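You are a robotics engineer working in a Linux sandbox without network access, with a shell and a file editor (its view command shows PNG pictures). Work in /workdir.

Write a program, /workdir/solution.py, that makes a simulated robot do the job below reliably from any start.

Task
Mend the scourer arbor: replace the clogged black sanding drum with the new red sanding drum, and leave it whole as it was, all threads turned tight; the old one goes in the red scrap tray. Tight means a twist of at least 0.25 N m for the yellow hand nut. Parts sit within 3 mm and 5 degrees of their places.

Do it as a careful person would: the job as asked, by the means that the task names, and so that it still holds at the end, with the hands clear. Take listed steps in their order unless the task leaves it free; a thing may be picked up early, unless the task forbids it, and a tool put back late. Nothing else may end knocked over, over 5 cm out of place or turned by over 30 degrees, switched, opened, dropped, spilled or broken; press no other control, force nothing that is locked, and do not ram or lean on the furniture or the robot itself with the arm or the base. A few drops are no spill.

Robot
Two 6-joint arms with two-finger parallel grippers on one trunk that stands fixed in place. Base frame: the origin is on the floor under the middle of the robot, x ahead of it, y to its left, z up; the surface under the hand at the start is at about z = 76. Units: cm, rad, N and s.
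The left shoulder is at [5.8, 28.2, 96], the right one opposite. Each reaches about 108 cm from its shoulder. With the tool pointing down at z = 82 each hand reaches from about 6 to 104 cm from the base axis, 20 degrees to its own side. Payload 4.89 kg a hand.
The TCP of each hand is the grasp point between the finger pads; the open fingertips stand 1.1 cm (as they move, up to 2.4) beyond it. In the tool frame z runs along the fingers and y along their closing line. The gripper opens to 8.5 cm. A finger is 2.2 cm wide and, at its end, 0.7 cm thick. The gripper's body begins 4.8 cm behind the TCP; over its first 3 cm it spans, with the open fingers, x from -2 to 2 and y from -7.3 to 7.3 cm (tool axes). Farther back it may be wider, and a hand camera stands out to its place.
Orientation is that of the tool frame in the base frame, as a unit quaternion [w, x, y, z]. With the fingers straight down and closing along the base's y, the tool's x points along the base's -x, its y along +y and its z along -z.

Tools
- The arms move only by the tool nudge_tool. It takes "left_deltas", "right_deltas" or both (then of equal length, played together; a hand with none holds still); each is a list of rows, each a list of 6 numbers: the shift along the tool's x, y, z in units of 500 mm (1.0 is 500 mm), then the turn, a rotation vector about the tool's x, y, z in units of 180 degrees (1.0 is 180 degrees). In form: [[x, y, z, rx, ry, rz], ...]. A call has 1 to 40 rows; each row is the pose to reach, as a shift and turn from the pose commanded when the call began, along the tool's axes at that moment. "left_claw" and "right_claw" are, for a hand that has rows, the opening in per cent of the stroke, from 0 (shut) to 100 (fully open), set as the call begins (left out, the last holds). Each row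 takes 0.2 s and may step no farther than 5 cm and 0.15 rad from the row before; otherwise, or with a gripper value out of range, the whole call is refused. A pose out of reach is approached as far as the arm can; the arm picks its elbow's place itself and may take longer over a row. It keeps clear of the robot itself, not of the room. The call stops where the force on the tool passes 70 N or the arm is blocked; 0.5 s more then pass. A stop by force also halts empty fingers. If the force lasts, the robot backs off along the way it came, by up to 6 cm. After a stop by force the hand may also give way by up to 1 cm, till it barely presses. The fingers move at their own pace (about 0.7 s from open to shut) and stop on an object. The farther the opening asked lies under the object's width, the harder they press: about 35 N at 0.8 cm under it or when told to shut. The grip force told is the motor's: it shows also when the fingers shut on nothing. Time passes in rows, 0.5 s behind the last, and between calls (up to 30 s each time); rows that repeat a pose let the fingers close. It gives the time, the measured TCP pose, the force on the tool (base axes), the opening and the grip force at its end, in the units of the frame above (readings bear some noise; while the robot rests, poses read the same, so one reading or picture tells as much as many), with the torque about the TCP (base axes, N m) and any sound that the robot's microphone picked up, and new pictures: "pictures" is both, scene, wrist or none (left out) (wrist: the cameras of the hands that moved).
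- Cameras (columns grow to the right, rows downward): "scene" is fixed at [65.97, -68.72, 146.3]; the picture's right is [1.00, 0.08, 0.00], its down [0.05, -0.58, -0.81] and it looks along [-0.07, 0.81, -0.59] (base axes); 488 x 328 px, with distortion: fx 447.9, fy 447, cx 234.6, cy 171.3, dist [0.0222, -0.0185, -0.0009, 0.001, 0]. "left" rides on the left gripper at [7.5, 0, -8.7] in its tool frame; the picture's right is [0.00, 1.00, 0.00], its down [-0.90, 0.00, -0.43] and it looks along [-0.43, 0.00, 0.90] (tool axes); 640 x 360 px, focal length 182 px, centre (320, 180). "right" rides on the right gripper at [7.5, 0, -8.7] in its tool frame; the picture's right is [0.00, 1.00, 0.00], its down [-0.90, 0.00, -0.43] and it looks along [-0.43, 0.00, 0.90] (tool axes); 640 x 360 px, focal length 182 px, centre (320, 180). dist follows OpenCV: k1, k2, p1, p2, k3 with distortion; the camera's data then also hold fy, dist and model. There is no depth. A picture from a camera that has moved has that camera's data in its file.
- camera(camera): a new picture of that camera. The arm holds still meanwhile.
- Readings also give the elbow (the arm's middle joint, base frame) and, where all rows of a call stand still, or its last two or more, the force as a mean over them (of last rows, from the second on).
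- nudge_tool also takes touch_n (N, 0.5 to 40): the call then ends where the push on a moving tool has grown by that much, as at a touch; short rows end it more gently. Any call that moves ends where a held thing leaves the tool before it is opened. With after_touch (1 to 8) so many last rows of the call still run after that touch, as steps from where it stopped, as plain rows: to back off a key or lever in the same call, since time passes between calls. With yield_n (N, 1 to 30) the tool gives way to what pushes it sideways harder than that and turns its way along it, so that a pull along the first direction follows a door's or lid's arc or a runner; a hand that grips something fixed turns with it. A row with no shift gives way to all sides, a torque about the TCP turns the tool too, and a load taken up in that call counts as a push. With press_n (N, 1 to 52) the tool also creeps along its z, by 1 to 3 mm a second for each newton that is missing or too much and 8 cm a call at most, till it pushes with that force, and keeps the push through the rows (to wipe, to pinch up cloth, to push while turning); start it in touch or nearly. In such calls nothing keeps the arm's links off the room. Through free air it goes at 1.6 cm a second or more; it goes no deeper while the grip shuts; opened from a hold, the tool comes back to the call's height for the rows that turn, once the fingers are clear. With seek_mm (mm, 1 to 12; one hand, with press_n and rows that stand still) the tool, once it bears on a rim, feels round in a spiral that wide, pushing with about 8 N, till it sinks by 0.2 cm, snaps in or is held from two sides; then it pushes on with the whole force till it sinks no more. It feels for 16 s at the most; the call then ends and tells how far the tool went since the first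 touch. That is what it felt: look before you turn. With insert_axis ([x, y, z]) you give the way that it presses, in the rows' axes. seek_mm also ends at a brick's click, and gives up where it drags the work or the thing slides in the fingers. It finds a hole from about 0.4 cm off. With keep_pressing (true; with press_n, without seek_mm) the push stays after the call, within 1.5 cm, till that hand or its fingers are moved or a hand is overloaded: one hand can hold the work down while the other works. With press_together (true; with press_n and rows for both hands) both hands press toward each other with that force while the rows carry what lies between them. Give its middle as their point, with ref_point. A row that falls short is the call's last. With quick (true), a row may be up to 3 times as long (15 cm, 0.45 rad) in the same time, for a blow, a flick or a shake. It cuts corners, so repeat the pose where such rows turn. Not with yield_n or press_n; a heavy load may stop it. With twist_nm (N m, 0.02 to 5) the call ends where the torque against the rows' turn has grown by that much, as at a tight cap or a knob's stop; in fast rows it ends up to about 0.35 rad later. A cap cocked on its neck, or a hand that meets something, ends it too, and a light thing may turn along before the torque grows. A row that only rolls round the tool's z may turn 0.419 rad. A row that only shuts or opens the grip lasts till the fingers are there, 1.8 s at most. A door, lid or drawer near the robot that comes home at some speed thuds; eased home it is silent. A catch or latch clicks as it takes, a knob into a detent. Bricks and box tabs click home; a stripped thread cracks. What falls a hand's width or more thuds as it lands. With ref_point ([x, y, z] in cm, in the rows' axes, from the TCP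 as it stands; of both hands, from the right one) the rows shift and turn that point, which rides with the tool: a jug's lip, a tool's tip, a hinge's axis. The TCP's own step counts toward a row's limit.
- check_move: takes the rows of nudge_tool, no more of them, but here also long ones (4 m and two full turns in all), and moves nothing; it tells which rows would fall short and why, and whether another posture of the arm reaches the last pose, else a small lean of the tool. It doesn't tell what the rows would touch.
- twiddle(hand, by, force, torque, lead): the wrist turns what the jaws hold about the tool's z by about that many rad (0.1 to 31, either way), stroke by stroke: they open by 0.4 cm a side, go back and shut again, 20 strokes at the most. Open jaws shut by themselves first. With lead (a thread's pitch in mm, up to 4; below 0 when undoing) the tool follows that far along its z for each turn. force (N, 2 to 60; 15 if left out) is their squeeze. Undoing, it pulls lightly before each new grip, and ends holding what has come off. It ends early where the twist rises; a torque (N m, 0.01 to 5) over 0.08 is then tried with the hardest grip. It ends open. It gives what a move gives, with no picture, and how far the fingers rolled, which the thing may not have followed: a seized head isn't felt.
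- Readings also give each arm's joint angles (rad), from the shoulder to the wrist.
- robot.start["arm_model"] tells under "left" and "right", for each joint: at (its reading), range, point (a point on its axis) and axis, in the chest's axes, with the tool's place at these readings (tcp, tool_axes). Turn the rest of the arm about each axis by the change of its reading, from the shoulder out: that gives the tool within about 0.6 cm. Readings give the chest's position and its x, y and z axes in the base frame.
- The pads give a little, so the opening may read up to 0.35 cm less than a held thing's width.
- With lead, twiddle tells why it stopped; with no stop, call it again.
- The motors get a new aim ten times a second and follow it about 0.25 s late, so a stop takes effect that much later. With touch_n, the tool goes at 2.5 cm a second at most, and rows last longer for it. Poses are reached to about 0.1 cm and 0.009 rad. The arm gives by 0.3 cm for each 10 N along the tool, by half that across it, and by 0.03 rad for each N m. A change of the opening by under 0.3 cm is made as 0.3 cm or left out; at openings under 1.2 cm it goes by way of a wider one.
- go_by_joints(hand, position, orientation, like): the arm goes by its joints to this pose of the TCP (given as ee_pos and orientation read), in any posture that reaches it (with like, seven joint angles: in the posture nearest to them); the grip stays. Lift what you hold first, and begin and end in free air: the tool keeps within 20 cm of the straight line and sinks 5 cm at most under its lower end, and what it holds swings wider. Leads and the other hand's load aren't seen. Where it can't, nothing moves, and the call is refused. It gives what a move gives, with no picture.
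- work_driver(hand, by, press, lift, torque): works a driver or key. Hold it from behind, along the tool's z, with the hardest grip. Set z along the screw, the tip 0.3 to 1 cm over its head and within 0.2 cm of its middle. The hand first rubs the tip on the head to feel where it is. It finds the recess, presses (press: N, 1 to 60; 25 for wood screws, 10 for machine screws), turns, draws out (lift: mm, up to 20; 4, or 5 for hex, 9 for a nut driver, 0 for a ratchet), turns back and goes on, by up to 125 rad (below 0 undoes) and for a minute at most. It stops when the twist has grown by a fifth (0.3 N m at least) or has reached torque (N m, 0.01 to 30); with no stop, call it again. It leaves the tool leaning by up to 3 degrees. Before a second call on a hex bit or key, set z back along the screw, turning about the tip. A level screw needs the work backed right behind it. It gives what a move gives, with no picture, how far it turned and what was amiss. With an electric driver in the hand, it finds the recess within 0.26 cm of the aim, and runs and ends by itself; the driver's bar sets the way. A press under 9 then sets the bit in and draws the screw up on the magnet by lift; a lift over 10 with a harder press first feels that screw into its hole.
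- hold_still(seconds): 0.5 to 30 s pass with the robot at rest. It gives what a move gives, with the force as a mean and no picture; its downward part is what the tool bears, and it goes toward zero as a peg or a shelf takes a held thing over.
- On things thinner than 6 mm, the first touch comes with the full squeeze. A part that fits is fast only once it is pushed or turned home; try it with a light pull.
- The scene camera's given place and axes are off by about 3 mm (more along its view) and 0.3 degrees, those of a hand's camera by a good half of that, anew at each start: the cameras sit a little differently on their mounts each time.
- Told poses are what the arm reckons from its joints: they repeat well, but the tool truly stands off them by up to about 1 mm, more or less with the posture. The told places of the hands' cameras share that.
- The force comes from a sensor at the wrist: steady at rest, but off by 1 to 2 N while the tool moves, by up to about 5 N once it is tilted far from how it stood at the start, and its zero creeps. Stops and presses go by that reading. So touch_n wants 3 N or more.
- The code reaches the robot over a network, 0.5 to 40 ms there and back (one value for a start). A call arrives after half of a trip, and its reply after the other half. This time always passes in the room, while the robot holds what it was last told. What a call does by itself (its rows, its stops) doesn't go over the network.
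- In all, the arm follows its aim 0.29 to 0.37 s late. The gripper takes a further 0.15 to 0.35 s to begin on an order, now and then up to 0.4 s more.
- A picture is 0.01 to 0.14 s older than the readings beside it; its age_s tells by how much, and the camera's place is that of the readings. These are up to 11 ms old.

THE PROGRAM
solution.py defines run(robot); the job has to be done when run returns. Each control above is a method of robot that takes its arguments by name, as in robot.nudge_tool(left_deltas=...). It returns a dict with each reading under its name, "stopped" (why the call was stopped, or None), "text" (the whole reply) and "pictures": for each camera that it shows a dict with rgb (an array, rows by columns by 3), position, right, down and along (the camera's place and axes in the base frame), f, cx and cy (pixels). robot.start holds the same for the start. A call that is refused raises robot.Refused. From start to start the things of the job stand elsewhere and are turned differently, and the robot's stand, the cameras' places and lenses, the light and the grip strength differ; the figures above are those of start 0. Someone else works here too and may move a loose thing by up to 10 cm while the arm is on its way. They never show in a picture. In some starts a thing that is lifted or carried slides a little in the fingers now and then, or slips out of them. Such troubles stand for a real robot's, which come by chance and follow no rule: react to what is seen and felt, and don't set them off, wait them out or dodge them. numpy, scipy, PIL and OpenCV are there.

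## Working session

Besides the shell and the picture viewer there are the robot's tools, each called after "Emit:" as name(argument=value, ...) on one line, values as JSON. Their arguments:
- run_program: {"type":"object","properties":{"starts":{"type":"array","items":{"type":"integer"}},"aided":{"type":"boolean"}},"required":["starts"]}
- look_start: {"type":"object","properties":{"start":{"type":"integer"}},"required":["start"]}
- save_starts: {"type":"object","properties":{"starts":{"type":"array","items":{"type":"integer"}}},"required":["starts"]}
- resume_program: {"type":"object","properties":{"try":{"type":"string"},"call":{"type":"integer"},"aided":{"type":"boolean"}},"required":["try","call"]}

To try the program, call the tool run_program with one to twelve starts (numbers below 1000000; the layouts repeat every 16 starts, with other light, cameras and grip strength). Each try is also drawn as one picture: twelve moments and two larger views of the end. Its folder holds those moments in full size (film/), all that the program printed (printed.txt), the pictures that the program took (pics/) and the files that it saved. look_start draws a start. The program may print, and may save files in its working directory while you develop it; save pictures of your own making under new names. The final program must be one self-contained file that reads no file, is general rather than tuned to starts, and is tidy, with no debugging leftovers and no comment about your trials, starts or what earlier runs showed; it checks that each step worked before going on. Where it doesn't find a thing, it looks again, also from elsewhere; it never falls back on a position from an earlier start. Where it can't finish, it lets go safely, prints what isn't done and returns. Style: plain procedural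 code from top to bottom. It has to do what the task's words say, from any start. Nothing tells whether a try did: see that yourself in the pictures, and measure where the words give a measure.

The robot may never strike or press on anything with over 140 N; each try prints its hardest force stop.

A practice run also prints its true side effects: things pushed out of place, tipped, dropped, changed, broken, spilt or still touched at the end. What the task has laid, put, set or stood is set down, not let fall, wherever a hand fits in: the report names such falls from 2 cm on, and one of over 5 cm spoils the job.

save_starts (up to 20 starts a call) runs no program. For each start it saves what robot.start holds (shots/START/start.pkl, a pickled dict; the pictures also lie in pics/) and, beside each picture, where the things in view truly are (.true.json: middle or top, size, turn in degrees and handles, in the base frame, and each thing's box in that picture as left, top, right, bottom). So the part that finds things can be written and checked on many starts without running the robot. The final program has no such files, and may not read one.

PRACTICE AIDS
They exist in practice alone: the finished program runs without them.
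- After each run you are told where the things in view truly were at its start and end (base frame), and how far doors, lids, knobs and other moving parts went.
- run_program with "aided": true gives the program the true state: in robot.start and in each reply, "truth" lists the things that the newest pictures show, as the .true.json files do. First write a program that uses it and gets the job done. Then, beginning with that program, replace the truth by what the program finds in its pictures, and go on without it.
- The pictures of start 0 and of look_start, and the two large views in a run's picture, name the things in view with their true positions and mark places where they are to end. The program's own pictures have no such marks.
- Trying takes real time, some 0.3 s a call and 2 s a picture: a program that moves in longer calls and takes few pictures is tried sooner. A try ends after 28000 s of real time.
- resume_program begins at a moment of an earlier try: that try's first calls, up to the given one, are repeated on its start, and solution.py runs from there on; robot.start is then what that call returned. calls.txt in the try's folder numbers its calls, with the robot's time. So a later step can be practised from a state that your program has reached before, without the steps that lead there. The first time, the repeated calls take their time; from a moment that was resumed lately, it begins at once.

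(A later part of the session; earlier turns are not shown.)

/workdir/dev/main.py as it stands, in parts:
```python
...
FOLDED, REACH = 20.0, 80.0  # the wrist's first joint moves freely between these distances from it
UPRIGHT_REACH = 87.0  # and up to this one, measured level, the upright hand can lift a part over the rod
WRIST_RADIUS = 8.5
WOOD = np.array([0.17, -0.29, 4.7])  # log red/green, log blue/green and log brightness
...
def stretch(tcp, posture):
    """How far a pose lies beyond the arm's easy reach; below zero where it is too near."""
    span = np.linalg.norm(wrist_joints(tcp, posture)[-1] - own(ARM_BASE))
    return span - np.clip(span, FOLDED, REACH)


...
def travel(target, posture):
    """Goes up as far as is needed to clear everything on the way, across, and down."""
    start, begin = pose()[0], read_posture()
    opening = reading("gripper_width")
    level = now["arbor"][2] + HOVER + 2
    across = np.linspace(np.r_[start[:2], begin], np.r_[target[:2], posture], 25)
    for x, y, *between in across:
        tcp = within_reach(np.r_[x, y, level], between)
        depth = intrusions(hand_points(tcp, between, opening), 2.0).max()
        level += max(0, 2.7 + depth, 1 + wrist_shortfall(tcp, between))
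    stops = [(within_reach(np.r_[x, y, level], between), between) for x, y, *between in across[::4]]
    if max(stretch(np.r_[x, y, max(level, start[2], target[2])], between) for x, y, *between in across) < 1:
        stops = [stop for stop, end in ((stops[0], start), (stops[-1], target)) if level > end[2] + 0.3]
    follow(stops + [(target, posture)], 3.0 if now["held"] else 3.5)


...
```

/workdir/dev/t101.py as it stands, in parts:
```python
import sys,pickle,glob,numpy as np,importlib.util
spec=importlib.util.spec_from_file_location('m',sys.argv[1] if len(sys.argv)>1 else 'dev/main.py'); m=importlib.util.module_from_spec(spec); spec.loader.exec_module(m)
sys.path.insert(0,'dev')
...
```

```bash
cd /workdir && sed -n 330,720p solution.py
```

```text
# ---------------------------------------------------------------- seeing

def ramp(values, zero, one):
    return np.clip((values - zero) / (one - zero), 0, 1)


def distance(places, place):
    return np.linalg.norm((places - place)[..., :2], axis=-1)


def ring(radius, height, count=16):
    angles = np.arange(count) * 2 * np.pi / count
    return np.c_[radius * np.cos(angles), radius * np.sin(angles), np.full(count, float(height))]


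def grid(centre, span, step):
    offsets = np.arange(-span, span + step / 2, step)
    return centre + np.stack(np.meshgrid(offsets, offsets, [0.0], indexing="ij"), -1).reshape(-1, 3)


def placed_camera(picture, mount):
    """A picture's camera, corrected by a shift and a turn of its mount."""
    axes = np.array([picture["right"], picture["down"], picture["along"]], float)
    return dict(position=picture["position"] + mount[:3] @ axes,
                axes=Rotation.from_rotvec(mount[3:]).as_matrix() @ axes,
                focal=picture["f"], centre=np.array([picture["cx"], picture["cy"]]))


def analyse(picture):
    """A picture's camera, its edges, and how well each pixel fits each colour of the job."""
    rgb = cv2.GaussianBlur(picture["rgb"].astype(np.float32), (0, 0), 0.5)
    logs = np.log(rgb + 4)
    tint = np.dstack([logs[..., 0] - logs[..., 1], logs[..., 2] - logs[..., 1], logs.mean(axis=2)])
    red, blue, light = np.moveaxis(tint - now["wood"].astype(np.float32), 2, 0)
    grey = ramp(blue - red, 0.14, 0.26) * ramp(red, -0.42, -0.32) * ramp(red, 0.2, 0.1)
    wood = ramp(np.abs(blue - red - 0.15 * light), 0.32, 0.24) * ramp(np.abs(red), 0.2, 0.13)
    colours = dict(wood=wood,
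                   yellow=ramp(blue, -0.14, -0.3) * ramp(np.abs(red), 0.28, 0.18),
                   red=ramp(red, 0.2, 0.38),
                   blue=ramp(blue - red, 0.8, 1.05),
                   teal=ramp(red, -0.24, -0.32) * ramp(blue, 0.15, 0.28) * ramp(blue, 0.65, 0.55),
                   pale=grey * ramp(light, -0.4, -0.12), dark=grey * ramp(light, -0.12, -0.35),
                   light=light, tint=tint)
    slopes = [cv2.Sobel(np.sqrt(rgb + 10), -1, *order, ksize=1) / 2 for order in ((1, 0), (0, 1))]
    mount = now["mount"] if now["hand"] == "right" else np.zeros(6)
    return dict(placed_camera(picture, mount), picture=picture, colours=colours, slopes=slopes)


def look():
    return analyse(now["robot"].camera(camera=now["hand"])["pictures"][now["hand"]])


def look_from(place, posture):
    """A picture from a place, or from as near to it as the arm reaches; an empty hand opens for it."""
    travel(within_reach(place, posture), posture)
    if not now["held"] and reading("gripper_width") < OPEN - 0.5:
        set_jaws(OPEN)
    return look()


def project(view, points):
    local = (points - view["position"]) @ view["axes"].T
    return view["focal"] * local[..., :2] / np.maximum(local[..., 2:], 1e-3) + view["centre"]


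def sample(image, pixels):
    """An image's values at a table of pixel positions; zero outside it."""
    pixels = np.clip(pixels - 0.5, -9, 9999).astype(np.float32)
    return np.concatenate([cv2.remap(image, pixels[k:k + 30000], None, cv2.INTER_LINEAR)
                           for k in range(0, len(pixels), 30000)])


def share_of(view, colour, places, points):
    """For each place, the mean of a colour over points that are given from that place."""
    return sample(view["colours"][colour], project(view, places[:, None] + points)).mean(axis=1)


def hide_fingers(view, gap=0):
    """Blanks the rows that show the hand, but for a gap of so many columns between the open fingers."""
    for colour in view["colours"].values():
        colour[FINGER_ROW:, :320 - gap // 2] = colour[FINGER_ROW:, 320 + gap // 2:] = colour[PALM_ROW:] = 0
    return view


def face_match(view, name, places):
    """For each place, how well the picture shows the colours of the part's top face there."""
    part = PARTS[name]
    return np.min([share_of(view, colour, places, ring(radius, part["height"]))
                   for radius, colour in part["bands"]], axis=0)


def rim_strength(view, name, places):
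    """For each place and each point on the part's rims, the slope of the picture across the rim."""
    part = PARTS[name]
    points = np.vstack([ring(radius, part["height"], round(28 * radius)) for radius in part["rims"]])
    middle = places.mean(axis=0)
    along = project(view, middle + points + 0.01 * np.cross(UP, points)) - project(view, middle + points)
    along /= np.linalg.norm(along, axis=1, keepdims=True)
    pixels = project(view, places[:, None] + points)
    across = sample(view["slopes"][0], pixels) * along[:, 1:] - sample(view["slopes"][1], pixels) * along[:, :1]
    return np.linalg.norm(across, axis=2)


def fit_part(view, name, guess, span, depth=0.0):
    """The place near a guess, and within depth of its height, where the rims lie best on the edges."""
    sight = guess + UP * PARTS[name]["height"] - view["position"]
    ways = np.array([[1, 0, 0], [0, 1, 0], 5 * sight / abs(sight[2])])
    step, sideways, deep = 0.08, round(span / 0.08), round(depth / 0.4)
    place = guess
    for _ in range(4):
        offsets = itertools.product(*[range(-count, count + 1) for count in (sideways, sideways, deep)])
        places = place + step * np.array(list(offsets)) @ ways
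        place = places[np.sqrt(rim_strength(view, name, places)).mean(axis=1).argmax()]
        step, sideways, deep = step / 2.2, 2, 2 if depth else 0
    return place if (rim_strength(view, name, place[None]) > 0.3).mean() > 0.6 else None


def on_ground(places):
    """The same places at the height of the bench, the arbor's plate or the tray's floor."""
    heights = PLATE_HEIGHT * (from_plate(places) < 0) + TRAY_FLOOR * in_tray(places)
    return np.c_[places[:, :2], now["arbor"][2] + heights]


def behind_rod(view, places):
    sights = np.linspace(places, view["position"], 40)
    return ((distance(sights, now["arbor"]) < 0.9) & (sights[..., 2] < now["arbor"][2] + ROD + 0.5)).any(axis=0)


def find_loose(view, name, places):
    """The best of these places for a part lying flat, by its face, its hole and the ground around, or None."""
    part = PARTS[name]
    places = on_ground(places)
    places = places[(face_match(view, name, places) > 0.6) & (distance(places, now["arbor"]) > 2.5)]
    places = places[~behind_rod(view, places + UP * part["height"])]
    if len(places) == 0:
        return None

    def on_ring(colour, radius, height=part["height"]):
        return sample(view["colours"][colour], project(view, places[:, None] + ring(radius, height)))

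    band = on_ring("tint", part["bands"][-1][0])
    own = band.mean(axis=1, keepdims=True)
    uneven = np.linalg.norm(band - own, axis=2).mean(axis=1)
    outline = ramp(np.linalg.norm(on_ring("tint", part["width"] / 2 + 0.6) - own, axis=2), 0.08, 0.2).mean(axis=1)
    darker = np.sort(on_ring("light", 1.1), axis=1)[:, 2] - on_ring("light", 0.15).mean(axis=1)
    grounds = [("wood", True), ("teal", from_plate(places) < 4)]
    if now["tray"] is not None:
        grounds.append(("red", distance(places, now["tray"]) < 12))
    ground = np.max([on_ring(colour, part["width"] / 2 + 0.6, height).T * near
                     for colour, near in grounds for height in (0, part["height"])], axis=0).mean(axis=0)
    scores = (face_match(view, name, places) * ramp(darker, *part["hole"]) * ramp(outline, 0.55, 0.85)
              * ramp(ground, 0.5, 0.8) * ramp(uneven, 0.4, 0.2))
    scores -= 0.3 * (now["beyond"][cells_of(places)] > 0) * (outline * ground < 0.9)  # print can look like a part
    best = np.argmax(scores + 0.1 * darker - 0.3 * uneven)
    return places[best] if scores[best] > 0.5 else None


def find_on_rod(view, name, highest):
    """The part's place on the arbor's rod, up to a height, or None."""
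    heights = np.arange(PARTS[name]["seat"] - 0.3, highest, 0.05)
    places = now["arbor"] + heights[:, None] * UP
    strength = rim_strength(view, name, places)
    scores = np.sqrt(strength).mean(axis=1) * (face_match(view, name, places) > 0.62)
    best = scores.argmax()
    return places[best] if scores[best] > 0 and (strength[best] > 0.3).mean() > 0.5 else None


def colour_map(view, colour, height, step):
    """Where a colour is, seen from above at a height, on a grid around the arbor; and that grid."""
    places = grid(now["arbor"] + UP * height, 60, step)
    places = places.reshape(round(np.sqrt(len(places))), -1, 3)
    return sample(view["colours"][colour], project(view, places)) > 0.5, places


def largest_patch(view, colour, height, step):
    seen, places = colour_map(view, colour, height, step)
    labels = ndimage.label(ndimage.binary_opening(seen))[0]
    largest = 1 + np.bincount(labels.ravel(), minlength=2)[1:].argmax()
    return ndimage.binary_fill_holes(labels == largest), places


def contrast(view, places, patch):
    """How much a patch of a grid of places differs in tint from what lies around it."""
    around = ndimage.binary_dilation(patch, iterations=4) & ~ndimage.binary_dilation(patch, iterations=2)
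    inner, outer = (sample(view["colours"]["tint"], project(view, places[area][:, None])) for area in (patch, around))
    return np.median(np.linalg.norm(outer - np.median(inner, axis=0), axis=2))


def find_askew(view, name):
    """Patches on the bench with the part's colour and size, however it lies.

    Gives the place of each and, for a part on its side, the hand's yaw that spans its width.
    """
    part, eye = PARTS[name], view["position"]
    seen, places = colour_map(view, part["bands"][-1][1], 1.5, 0.2)
    known = [(now["arbor"] + UP * z, 2.8 if z < part["seat"] else 0.7) for z in range(3, 17)]
    known += [(place + UP * PARTS[other]["height"], PARTS[other]["width"] / 2)
              for other, place in now["places"].items() if other != name]
    for centre, radius in known:
        scale = (places[0, 0, 2] - eye[2]) / (centre[2] - eye[2])
        seen &= distance(places, eye + scale * (centre - eye)) > scale * radius + 0.2
    labels, count = ndimage.label(ndimage.binary_opening(ndimage.binary_fill_holes(seen), iterations=2))
    found = []
    for label in range(1, count + 1):
        middle, sides, turn = cv2.minAreaRect(places[labels == label][:, :2].astype(np.float32))
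        place = np.r_[middle, now["arbor"][2]]
        fits = 0.8 < max(sides) / part["width"] < 1.3 and min(sides) > 0.7 * part["height"]
        if fits and now["inland"][cells_of(place)] > 2 and contrast(view, places, labels == label) > 0.25:
            on_side = min(sides) < (part["width"] + part["height"]) / 2
            found.append((place, turn + 90 * (sides[0] > sides[1]) if on_side else None))
    return found


def note_tray(view, last_row=FINGER_ROW):
    """Renews the tray's place and the hand's yaw that spans its length, if it shows whole above a row."""
    patch, places = largest_patch(view, "red", TRAY_HEIGHT / 2, 0.25)
    if patch.any():
        centre, sides, turn = cv2.minAreaRect(places[patch][:, :2].astype(np.float32))
        pixels = project(view, places[patch])
        whole = pixels.min() > 2 and pixels[:, 0].max() < 638 and pixels[:, 1].max() < last_row - 2
        if whole and 8.5 < min(sides) and 11.5 < max(sides) < 19:
            now["tray"], now["tray yaw"] = np.r_[centre, now["arbor"][2]], turn + 90 * (sides[0] > sides[1])


def in_tray(places):
    return now["tray"] is not None and distance(places, now["tray"]) < 4.5


def find_arbor(views):
    """The arbor's rough place, from its plate, its blue drum and its nut, or None."""
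    places = grid(np.array([60.0, 0.0, BENCH]), 45, 0.75)
    scores = [share_of(view, "teal", places, ring(4.3, PLATE_HEIGHT))
              + share_of(view, "yellow", places, ring(1.1, ROD, 8))
              + share_of(view, "blue", places, ring(1.0, 9.0, 8)) / 2
              + share_of(view, "wood", places, ring(9.5, 0)) / 2 for view in views]
    best = np.sum(scores, axis=0).argmax()
    return places[best] if np.max(scores, axis=0)[best] > 1.25 else None


# ---------------------------------------------------------------- measuring the arbor and the bench

def locate_arbor():
    """Finds the arbor roughly, confirms it from above, and takes the bench's colour from that picture."""
    guess = find_arbor([analyse(picture) for picture in now["robot"].start["pictures"].values()])
    stands = itertools.cycle([(55, -15), (45, 5), (68, -5), (40, -25), (60, 15)])
    for _ in range(8):
        stand = np.r_[next(stands), BENCH + 34] if guess is None else guess + VIEWPOINTS[0]
        move(within_reach(stand, (0, 0)), (0, 0))
        view = hide_fingers(look())
        earlier, guess = guess, find_arbor([view])
        if earlier is not None and guess is not None and distance(guess, earlier) < 5:
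            around = np.vstack([ring(radius, 0, 40) for radius in (9, 11, 13)])
            now["wood"] = np.median(sample(view["colours"]["tint"], project(view, guess + around[None]))[0], axis=0)
            now["arbor"] = guess
            return
    raise Failed("the arbor was not found")


def sight_nut(target, posture, span):
    """Looks at the tight nut from a pose. Gives the picture and the nut's place by that picture."""
    for aside in (0, 0.6, -0.6):
        move(target + (aside, aside, abs(aside)), posture)
        view = look()
        places = grid(now["arbor"] + UP * PARTS["nut"]["seat"], span, 0.15)
        match = face_match(view, "nut", places)
        nut = fit_part(view, "nut", places[match >= 0.9 * match.max()].mean(axis=0), 0.6, 0.4 * span)
        if nut is not None:
            return view, nut
    raise Failed("the nut was not seen on the arbor")


def measure_arbor():
    """Feels the nut's height, and sights it from several sides to learn how the camera sits on the hand."""
    seat = UP * PARTS["nut"]["seat"]
    for height, span in ((27, 4), (23, 1.5)):
        now["arbor"] = sight_nut(now["arbor"] + UP * height, (0, 0), span)[1] - seat
    set_jaws(1.6)
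    move(now["arbor"] + UP * (ROD + 5.5), (0, 0))
    if not (feel_down(4, force=3) or feel_down(4, force=3)):
        raise Failed("the nut was not felt")
    now["arbor"][2] = pose()[0][2] - fingertip(1.6) - ROD
    shift(UP * 2.5, 1.5)
    set_jaws(OPEN)
    sights = [sight_nut(now["arbor"] + UP * (ROD + 4.5), (yaw, 0), 1) for yaw in (80, 0, -90)]
    for posture in (SLANTED, UPRIGHT):
        for height in (3.5, 0.3):
            sights.append(sight_nut(grip_point("nut", now["arbor"] + seat + UP * height, posture), posture, 1))
        shift(UP * 3.5, 2)
    top = UP * PARTS["nut"]["height"]
    pixels = [project(view, nut + top) for view, nut in sights]

    def misfits(unknown):
        centre, mount = unknown[:3], unknown[3:]
        errors = [project(placed_camera(view["picture"], mount), centre + top) - pixel
                  for (view, _), pixel in zip(sights, pixels)]
        return np.r_[np.ravel(errors) / 0.4, mount[:3] / 0.2, mount[3:] / 0.004,
                     (centre - now["arbor"] - seat)[2] / 0.04]

    solved = least_squares(misfits, np.r_[now["arbor"] + seat, np.zeros(6)], loss="soft_l1", f_scale=2).x
    now["mount"] = solved[3:]
    now["arbor"][:2] = solved[:2]
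    for posture, (view, _) in ((SLANTED, sights[-3]), (UPRIGHT, sights[-1])):
        nut = fit_part(analyse(view["picture"]), "nut", now["arbor"] + seat, 0.5)
        if nut is None:
            raise Failed("the views of the nut don't agree")
        now["rod"][posture] = nut - seat


def map_bench():
    """Notes the plate's outline, how far inside the bench each place is, and how far beyond the clear space."""
    move(now["arbor"] + VIEWPOINTS[0], (0, 0))
    view = hide_fingers(look())
    teal, places = colour_map(view, "teal", PLATE_HEIGHT, 0.25)
    offsets = (places - now["arbor"])[ndimage.binary_opening(teal) & (distance(places, now["arbor"]) < 9)]
    if len(offsets) < 300:
        raise Failed("the arbor's plate was not seen")
    _, sides, turn = cv2.minAreaRect(offsets[:, :2].astype(np.float32))
    now["plate"] = Rotation.from_euler("z", turn, degrees=True).as_matrix()[:2, :2], np.array(sides) + 0.3
    bench = largest_patch(view, "wood", 0, 1.0)[0]
    now["inland"] = ndimage.distance_transform_edt(bench)
    clear = np.maximum.accumulate(bench[::-1], axis=0)[::-1]  # the bench in view, and the air before it
    now["beyond"] = ndimage.distance_transform_edt(~clear) - ndimage.distance_transform_edt(clear)


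def on_bench(view):
    """The places of a fine grid that the picture shows to lie on the bench."""
    bench, places = largest_patch(view, "wood", 0, 0.35)
    near = ndimage.distance_transform_edt(~bench) * 0.35 < 2
    return places[near | in_tray(places)]


def tried_at(place):
    """The yaws of the grips that have been tried at a place for the present part."""
    return [yaw for earlier, yaw in now["tried"] if distance(earlier, place) < 2]


def still_likely(places):
    """Leaves out the places where so many grips have failed that what shows there can't be the part."""
    failures = sum((distance(places, earlier) < 2 for earlier, _ in now["tried"]), np.zeros(len(places)))
    return places[failures < 5]


def find_parts(view, name):
    """Renews the places of the loose parts from a picture. Tells whether it shows the named part."""
    places = now["places"]
    found = {other: find_loose(view, other, grid(place, 1.4, 0.35)) for other, place in places.items()}
    places.update({other: place for other, place in found.items() if place is not None})
    for other in dict.fromkeys([name, *places] if now["on rod"] is None else places):
        if found.get(other) is None:
            spots = on_bench(view)
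            for third, place in places.items():
                spots = spots[distance(spots, place) < 13 if third == other else distance(spots, place) > 3.2]
            found[other] = find_loose(view, other, still_likely(spots))
            if found[other] is not None:
                places[other] = found[other]
    return now["on rod"] is not None or found[name] is not None


def survey(name):
    """Finds the tray and the loose parts anew, and looks from more places until it sees the named part."""
    use_hand("right")
    now.update({"on rod": None, "askew": False})
    if name in now["places"] and len(tried_at(now["places"][name])) > 1:
        del now["places"][name]  # its place is in doubt, so the whole bench is searched
    views = []
    for viewpoint in VIEWPOINTS:
        views.append(hide_fingers(look_from(now["arbor"] + viewpoint, (0, 0)), gap=124))
        note_tray(views[-1])
        if len(views) == 1:
            now["overview"] = views[0]
            if name not in now["places"] and len(tried_at(now["arbor"])) < 3:
                now["on rod"] = find_on_rod(views[0], name, PARTS[name]["seat"] + 1.3)
        if find_parts(views[-1], name) and now["tray"] is not None:
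            return
    if now["tray"] is None:
        raise Failed("the tray was not found")
    patches = np.array([place for view in views for place, _ in find_askew(view, name)]).reshape(-1, 3)
    patches = [place for place in still_likely(patches) if (distance(patches, place) < 2).sum() > 1]
    if patches:
        now["places"][name], now["askew"] = min(patches, key=lambda place: len(tried_at(place))), True
        return
    now["places"].pop(name, None)
    now["on rod"] = find_on_rod(views[0], name, ROD + 0.5)
    if now["on rod"] is None:
        raise Failed(f"the {name} was not found")


# ---------------------------------------------------------------- handling a part

def held_place():
```

```bash
cd /workdir && sed -n 720,1104p solution.py
```

```text
def held_place():
    tcp, axes = pose()
    return tcp + axes @ now["offset"]


def close_on(name, place):
    part = PARTS[name]
    for _ in range(2):
        set_jaws(part["width"] - part["squeeze"])
        if gripping() and reading("gripper_width") < part["width"] + 0.4:
            tcp, axes = pose()
            now["held"], now["offset"] = name, axes.T @ (place - tcp) * (1, 0, 1)
            now["level"] = 5.0 * round(read_posture()[1] / 5)  # the hand's tilt at which the part lies flat
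            now["places"].pop(name, None)
            return
    set_jaws(part["width"] + 1.5)
    raise Trouble("the fingers did not close on it")


def see_grip():
    """Sees where the held part sits between the fingers. Tells whether it was seen."""
    view, expected = look(), held_place()
    seen = fit_part(view, now["held"], expected, 1.2, 1.6)
    if seen is None:
        return False
    sight = seen + UP * PARTS[now["held"]]["height"] - view["position"]
    sight /= -sight[2]
    level = seen + sight * (seen[2] - expected[2])
    # Seen from the side, a slide down the fingers shows as a shift; from above, only in the part's size.
    if np.linalg.norm(sight[:2]) > 0.4:
        slide, least = (expected - level)[:2] @ sight[:2] / (sight[:2] @ sight[:2]), 0.33
    else:
        slide, least = expected[2] - seen[2], 0.9
    tcp, axes = pose()
    now["offset"] = axes.T @ (level + sight * slide * (abs(slide) > least) - tcp)
    return True


def feel_down(way, step=0.12, force=3.5):
    """Lowers the hand by way or until it touches. Tells whether it touched."""
    return way > 0.02 and shift(-UP * way, step, touch_n=force)


def hover_over(name, posture):
    """Brings the open hand over a part that lies flat. Gives the picture from there and the part's exact place."""
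    place = now["places"][name]
    now["tried"].append((place, posture[0]))
    travel(grip_point(name, place, posture) + UP * HOVER, posture)
    set_jaws(PARTS[name]["width"] + 2)
    view = look()
    place = find_loose(view, name, grid(place, 2, 0.2))
    place = None if place is None else fit_part(view, name, place, 0.6)
    if place is None:
        raise Trouble("it is not where it was seen")
    return view, place


def grasp(name, place, target, posture):
    """Comes down to a place of the TCP and closes the fingers on a part there."""
    move(target + UP * (HOVER - 1), posture)
    if feel_down(pose()[0][2] - target[2], 0.35, 5):
        raise Trouble("the fingers met something on the way down")
    close_on(name, place)


def pick(name, place, posture):
    """Takes a part off the bench with a grip that is true enough to fit it."""
    grasp(name, place, grip_point(name, place, posture), posture)
    shift(UP * 1.5, 0.5)
    if not see_grip() or np.linalg.norm(now["offset"] - grip_offset(name, posture[1])) > 0.6:
        raise Trouble("it sits badly in the fingers")


def gather(name):
    """Takes up a loose part by feel, however it lies, after a look from straight above."""
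    width, rough = PARTS[name]["width"], now["places"][name]
    view = hide_fingers(look_from(rough + (0, -7.5, ROD + 8), UPRIGHT))
    patches = [patch for patch in find_askew(view, name) if distance(patch[0], rough) < 3]
    place, across = min(patches, key=lambda patch: distance(patch[0], rough), default=(rough, None))
    on_side = across is not None
    if in_tray(place) and not on_side:
        across = now["tray yaw"]
    liked = 0.0
    if far_left(place):
        use_hand("left")
    elif name == "old drum" and far_left(now["tray"]):
        liked = SLANTED[1]  # aslant, the hand reaches farther

    def apart(yaw, other):
        return abs((yaw - other + 90) % 180 - 90)

    def cost(posture):
        repeats = sum(apart(posture[0], yaw) < 25 for yaw in tried_at(place))
        misfit = 0 if across is None else apart(posture[0], across)
        return crowding(name, place, posture) + 10 * repeats + misfit + abs(posture[1] - liked) / 20

    tilts = (0.0, LEAN) if on_side else (0.0, LEAN, SLANTED[1])
    posture = min((posture for tilt in tilts for posture in postures_at(place, tilt)), key=cost)
    now["tried"].append((place, posture[0]))
    # Near unseen things, which may overhang, the hand feels its way in from afar and leaves along its fingers.
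    way_in = tool_axes(posture)[:, 2] * (18 if now["beyond"][cells_of(place)] > -4 else 1)
    travel(grip_point(name, place, posture) + UP * HOVER - way_in, posture)
    set_jaws(width + 2.4)
    if shift(way_in, 0.5, touch_n=4):
        shift(-way_in / 3, 1.5)
        raise Trouble("the hand met something on the way down")
    feel_down(HOVER + 1.5, 0.25, 4)
    shift(UP * (fingertip(width) - fingertip(width + 2.4) + 0.2), 0.5)
    close_on(name, np.r_[place[:2], (pose()[0] + tool_axes(posture) @ grip_offset(name, posture[1]))[2]])
    if on_side:
        now["level"] = SLANTED[1]
    shift(UP * 3.5, 0.5)
    shift(-way_in / 2, 1.0)


def set_down(place, posture, play_room, leeway):
    """Lowers the held part onto a place and lets go. Keeps hold and tells so if it touches too early."""
    name = now["held"]
    travel(place + UP * HOVER - tool_axes(posture) @ now["offset"], posture)
    see_grip()
    touched = feel_down(held_place()[2] - place[2] - 0.8, 0.4) or feel_down(2.5)
    if not touched or held_place()[2] - place[2] > leeway:
        shift(UP * 3, 1)
        return False
    now["places"][name], now["tried"] = np.r_[held_place()[:2], place[2]], []
    set_jaws(PARTS[name]["width"] + play_room)
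    shift(UP * HOVER, 1.5)
    return True


def park(later=()):
    """Puts the held part down where the hand will have room to take it again, also in the later tilts."""
    name, tilt = now["held"], now["level"]
    tilts = {tilt, PARTS[name]["posture"][1], *later} if now["hand"] == "right" else {tilt}
    for leeway in (0.9, 2.0, 3.5):
        spot, yaw = parking_spot(name, tilts)
        now["shunned"].append(spot)
        if set_down(spot, (yaw, tilt), 1.6, leeway):
            now["shunned"].clear()
            return
    raise Trouble("it did not come to rest on the bench")


def turn_nut_over(place):
    """Rights the upturned nut by two quarter turns, standing it on its rim between them."""
    yaw = free_yaw("nut", place, QUARTER_TURN)
    if yaw is None:
        gather("nut")
        park(QUARTER_TURN)
        return
    begin, end = [(yaw, tilt) for tilt in QUARTER_TURN]
    heights = KNOB / 2, NUT["width"] / 2, NUT["height"] - KNOB / 2
    for corner, before, after in zip((0.8, -0.7), heights, heights[1:]):
        # The knob's middle is held near the corner of the pads that comes closest to the bench.
        knob = np.array([corner, 0, fingertip(NUT["width"]) - 0.25])
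        target = place + UP * before - tool_axes(begin) @ knob
        travel(target + UP * HOVER, begin)
        grasp("nut", place, target, begin)
        shift(UP * 3, 0.5)
        move(place + UP * (after + 2.5) - tool_axes(end) @ knob, end, 1.0)
        if not feel_down(3.5):
            raise Trouble("it did not come to rest on the bench")
        set_jaws(NUT["width"] + 2)
        shift(UP * HOVER, 1.5)
    now["tried"] = []


def scrap():
    """Sets the held drum into the tray, after a last look at the tray from close by."""
    tilt = now["level"]
    note_tray(look_from(now["tray"] + (0, -12, ROD + 5), (-90, tilt)), HELD_ROW)
    place = now["tray"] + UP * TRAY_FLOOR
    posture = min(postures_at(place, tilt), key=lambda posture: crowding("old drum", place, posture, "tray"))
    if crowding("old drum", place, posture, "tray") > (100 if tilt == 0 else 0):
        park()
    elif set_down(place, posture, 0.8, 1.2):
        now["scrapped"] = True
    else:
        raise Trouble("it did not come to rest on the tray's floor")


def seen_seated(name):
    return now["on rod"] is not None and now["on rod"][2] - now["arbor"][2] < PARTS[name]["seat"] + SEATED


def grip_on_rod(name):
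    part = PARTS[name]
    posture, rod = part["posture"], now["rod"][part["posture"]]
    place = rod + UP * (part["seat"] if seen_seated(name) else now["on rod"][2] - rod[2])
    target = grip_point(name, place, posture)
    now["tried"].append((place, posture[0]))
    travel(grip_point(name, rod + UP * (ROD + 2), posture), posture)
    set_jaws(part["width"] + 2)
    if feel_down(pose()[0][2] - target[2] - 0.6, 0.5, 5) or feel_down(pose()[0][2] - target[2], 0.15, 5):
        if pose()[0][2] > target[2] + 0.25:
            raise Trouble("the fingers met something on the way down")
    close_on(name, place)


def lift_off_rod():
    """Draws the held part up off the rod. Tells whether it came free."""
    way = now["arbor"][2] + ROD + 1 - held_place()[2]
    return way < 0 or not shift(UP * way, 0.45, touch_n=12)


def aim_at_rod(name):
    """Brings the held part's hole over the end of the rod."""
    posture = PARTS[name]["posture"]
    over = now["rod"][posture] + UP * (ROD + 0.7)
    travel(over + UP * 2 - tool_axes(posture) @ now["offset"], posture)
    for _ in range(4):
        if not see_grip():
            raise Trouble("it is not seen between the fingers")
        miss = over - held_place()
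        if np.linalg.norm(miss[:2]) < 0.04 and abs(miss[2]) < 0.5:
            return
        shift(miss, 1)


def thread_on(name):
    """Lowers the held part along the rod until it rests, feeling for the hole where it catches."""
    height = THREAD_START if name == "nut" else PARTS[name]["seat"]
    rest = now["arbor"][2] + height
    stages = ((max(ROD - 3 - height, 0.7), 0.13), (0.7, 0.4), (-2.0, 0.12))
    gap = np.inf
    for _ in range(6):
        if not any(feel_down(held_place()[2] - rest - until, step) for until, step in stages):
            raise Trouble("it met nothing on the way down")
        earlier, gap = gap, held_place()[2] - rest
        if gap < 0.35:
            return
        if gap > earlier - 0.8:
            break
        play(np.zeros((3, 6)), press_n=7, seek_mm=4, insert_axis=[float(v) for v in pose()[1].T @ -UP])
    if gap > 1.6 or name == "nut":
        raise Trouble("it does not slide down the rod")


def unscrew():
    for _ in range(5):
        if call("twiddle", hand="right", by=-31, lead=-PITCH_MM, force=30)["stopped"]:
            break
    close_on("nut", now["rod"][UPRIGHT] + UP * THREAD_START)


def tighten():
    """Screws the nut down, then turns it on by hair's breadths and notes the greatest twist that it bears."""
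    now["held"], now["twist"] = None, 0.0
    for _ in range(5):
        if call("twiddle", hand="right", by=31, lead=PITCH_MM, force=30, torque=TWIST)["stopped"]:
            break
    idle = reading("wrist_torque")[2]
    close_on("nut", now["rod"][UPRIGHT] + UP * PARTS["nut"]["seat"])
    for _ in range(40):
        play([[0, 0, 0, 0, 0, 0.004 / np.pi]] * 2)
        turning = reading("wrist_torque")[2]
        call("hold_still", seconds=0.5)
        now["twist"] = max(now["twist"], turning - idle, reading("wrist_torque")[2] - idle)
        if now["twist"] > 0.33:
            return


def let_go():
    """Puts down whatever is still held, as safely as can be, and lifts the hand."""
    for tries_left in range(4, -1, -1):
        name, now["held"] = now["held"], None
        try:
            call("hold_still", seconds=1.5)
            if name and gripping():
                now["held"] = name
                on_rod = distance(held_place(), now["arbor"]) < 2
                if tries_left > 1 and (lift_off_rod() if on_rod else held_place()[2] > now["arbor"][2] + 2.5):
                    park()
                else:
                    feel_down(held_place()[2] - now["arbor"][2] + 2, 0.4)
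                    set_jaws(PARTS[name]["width"] + 1.6)
            shift(UP * 3, 1)
            return
        except Trouble:
            continue


# ---------------------------------------------------------------- the job

def take_off(name):
    if now["on rod"] is None:
        gather(name)
    else:
        grip_on_rod(name)
        if name == "nut":
            unscrew()
        if not lift_off_rod():
            raise Trouble("it binds on the rod")
    if name == "old drum":
        scrap()
    else:
        park()


def is_off(name):
    if name not in now["places"]:
        return False
    if name == "old drum":
        # One that fell into the tray is taken up and set down properly, if the fingers can get at it.
        return in_tray(now["places"][name]) and (now["scrapped"] or len(now["tried"]) > 2)
    return from_plate(now["places"][name]) > PARTS[name]["width"] / 2 + 0.5 and not now["askew"]


def fetch(name):
    """Brings a loose part over the rod and tells so; one that lies badly for that is only laid out anew."""
    place, tilt = now["places"][name], PARTS[name]["posture"][1]
    yaw = free_yaw(name, place, [tilt])
    if yaw is None or tried_at(place) or not is_off(name):
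        take_off(name)
        return False
    view, place = hover_over(name, (yaw, tilt))
    if name == "nut" and (upturned := fit_part(view, "nut's hub", place, 0.8)) is not None:
        turn_nut_over(upturned)
        return False
    pick(name, place, (yaw, tilt))
    aim_at_rod(name)
    return True


def put_on(name):
    if now["on rod"] is None:
        if not fetch(name):
            return
    elif name == "nut" or seen_seated(name):
        grip_on_rod(name)
    else:
        take_off(name)
        return
    thread_on(name)
    if name == "nut":
        tighten()
    set_jaws(PARTS[name]["width"] + 1.6)
    now["fitted"] = name


def is_on(name):
    """Whether the part has been both felt and seen on its seat, and the nut is tight."""
    return now["fitted"] == name and seen_seated(name) and (name != "nut" or now["twist"] > 0.3)


def work_on(name, action, is_done):
    """Repeats an action on a part, each time after a new look, until a look shows it done."""
    now["tried"] = []
    for tries_left in range(TRIES, -1, -1):
        try:
            survey(name)
            if is_done(name):
                return
            if tries_left:
                action(name)
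        except Trouble as trouble:
            print(f"The {name}: {trouble}. Looking again.")
            let_go()
    raise Failed(f"the {name} could not be brought to its place")


def run(robot):
    now.clear()
    now.update(robot=robot, reply=robot.start, hand="left", wood=WOOD, mount=np.zeros(6), rod={}, places={},
               tried=[], shunned=[], tray=None, held=None, fitted=None, scrapped=False, twist=0.0)
    steps = [(f"take off the {name}", name, take_off, is_off) for name in KEPT]
    steps.append(("put the old drum in the tray", "old drum", take_off, is_off))
    steps += [(f"fit the {name}", name, put_on, is_on) for name in ["new drum"] + KEPT[::-1]]
    steps.append(("see that the old drum is in the tray", "old drum", take_off, is_off))
    try:
        use_hand("right")
        locate_arbor()
        measure_arbor()
        map_bench()
        survey("new drum")
        while steps:
            work_on(*steps[0][1:])
            steps.pop(0)
        print(f"Done: the arbor is whole, its nut bears {now['twist']:.2f} N m, and the old drum is in the tray.")
    except (Failed, Trouble, robot.Refused) as reason:
        print(f"Stopped: {reason}. Not done: {'; '.join(step[0] for step in steps)}.")
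        try:
            let_go()
        except robot.Refused as reason:
            print(f"The hand could not let go: {reason}.")
```

```bash
cd /workdir && python3 - <<'E'
p='dev/main.py'
s=open(p).read()
a="UPRIGHT_REACH = 87.0  # and up to this one, measured level, the upright hand can lift a part over the rod\n"
b="UPRIGHT_REACH = 87.0  # level distance from it up to which the upright hand can lift a part over the rod\n"
assert a in s; s=s.replace(a,b)
a="    if max(stretch(np.r_[x, y, max(level, start[2], target[2])], between) for x, y, *between in across) < 1:\n"
b="    # Where the straight way across stays within reach, only its two corners are needed.\n"+a
assert s.count(a)==1; s=s.replace(a,b)
open(p,'w').write(s)
E
cp dev/main.py dev/main_v8b.py; cp dev/main.py solution.py; python3 -c "import ast;a=ast.dump(ast.parse(open('dev/main_v8.py').read()));b=ast.dump(ast.parse(open('solution.py').read()));print('same code:',a==b)"
```

```text
same code: True
```

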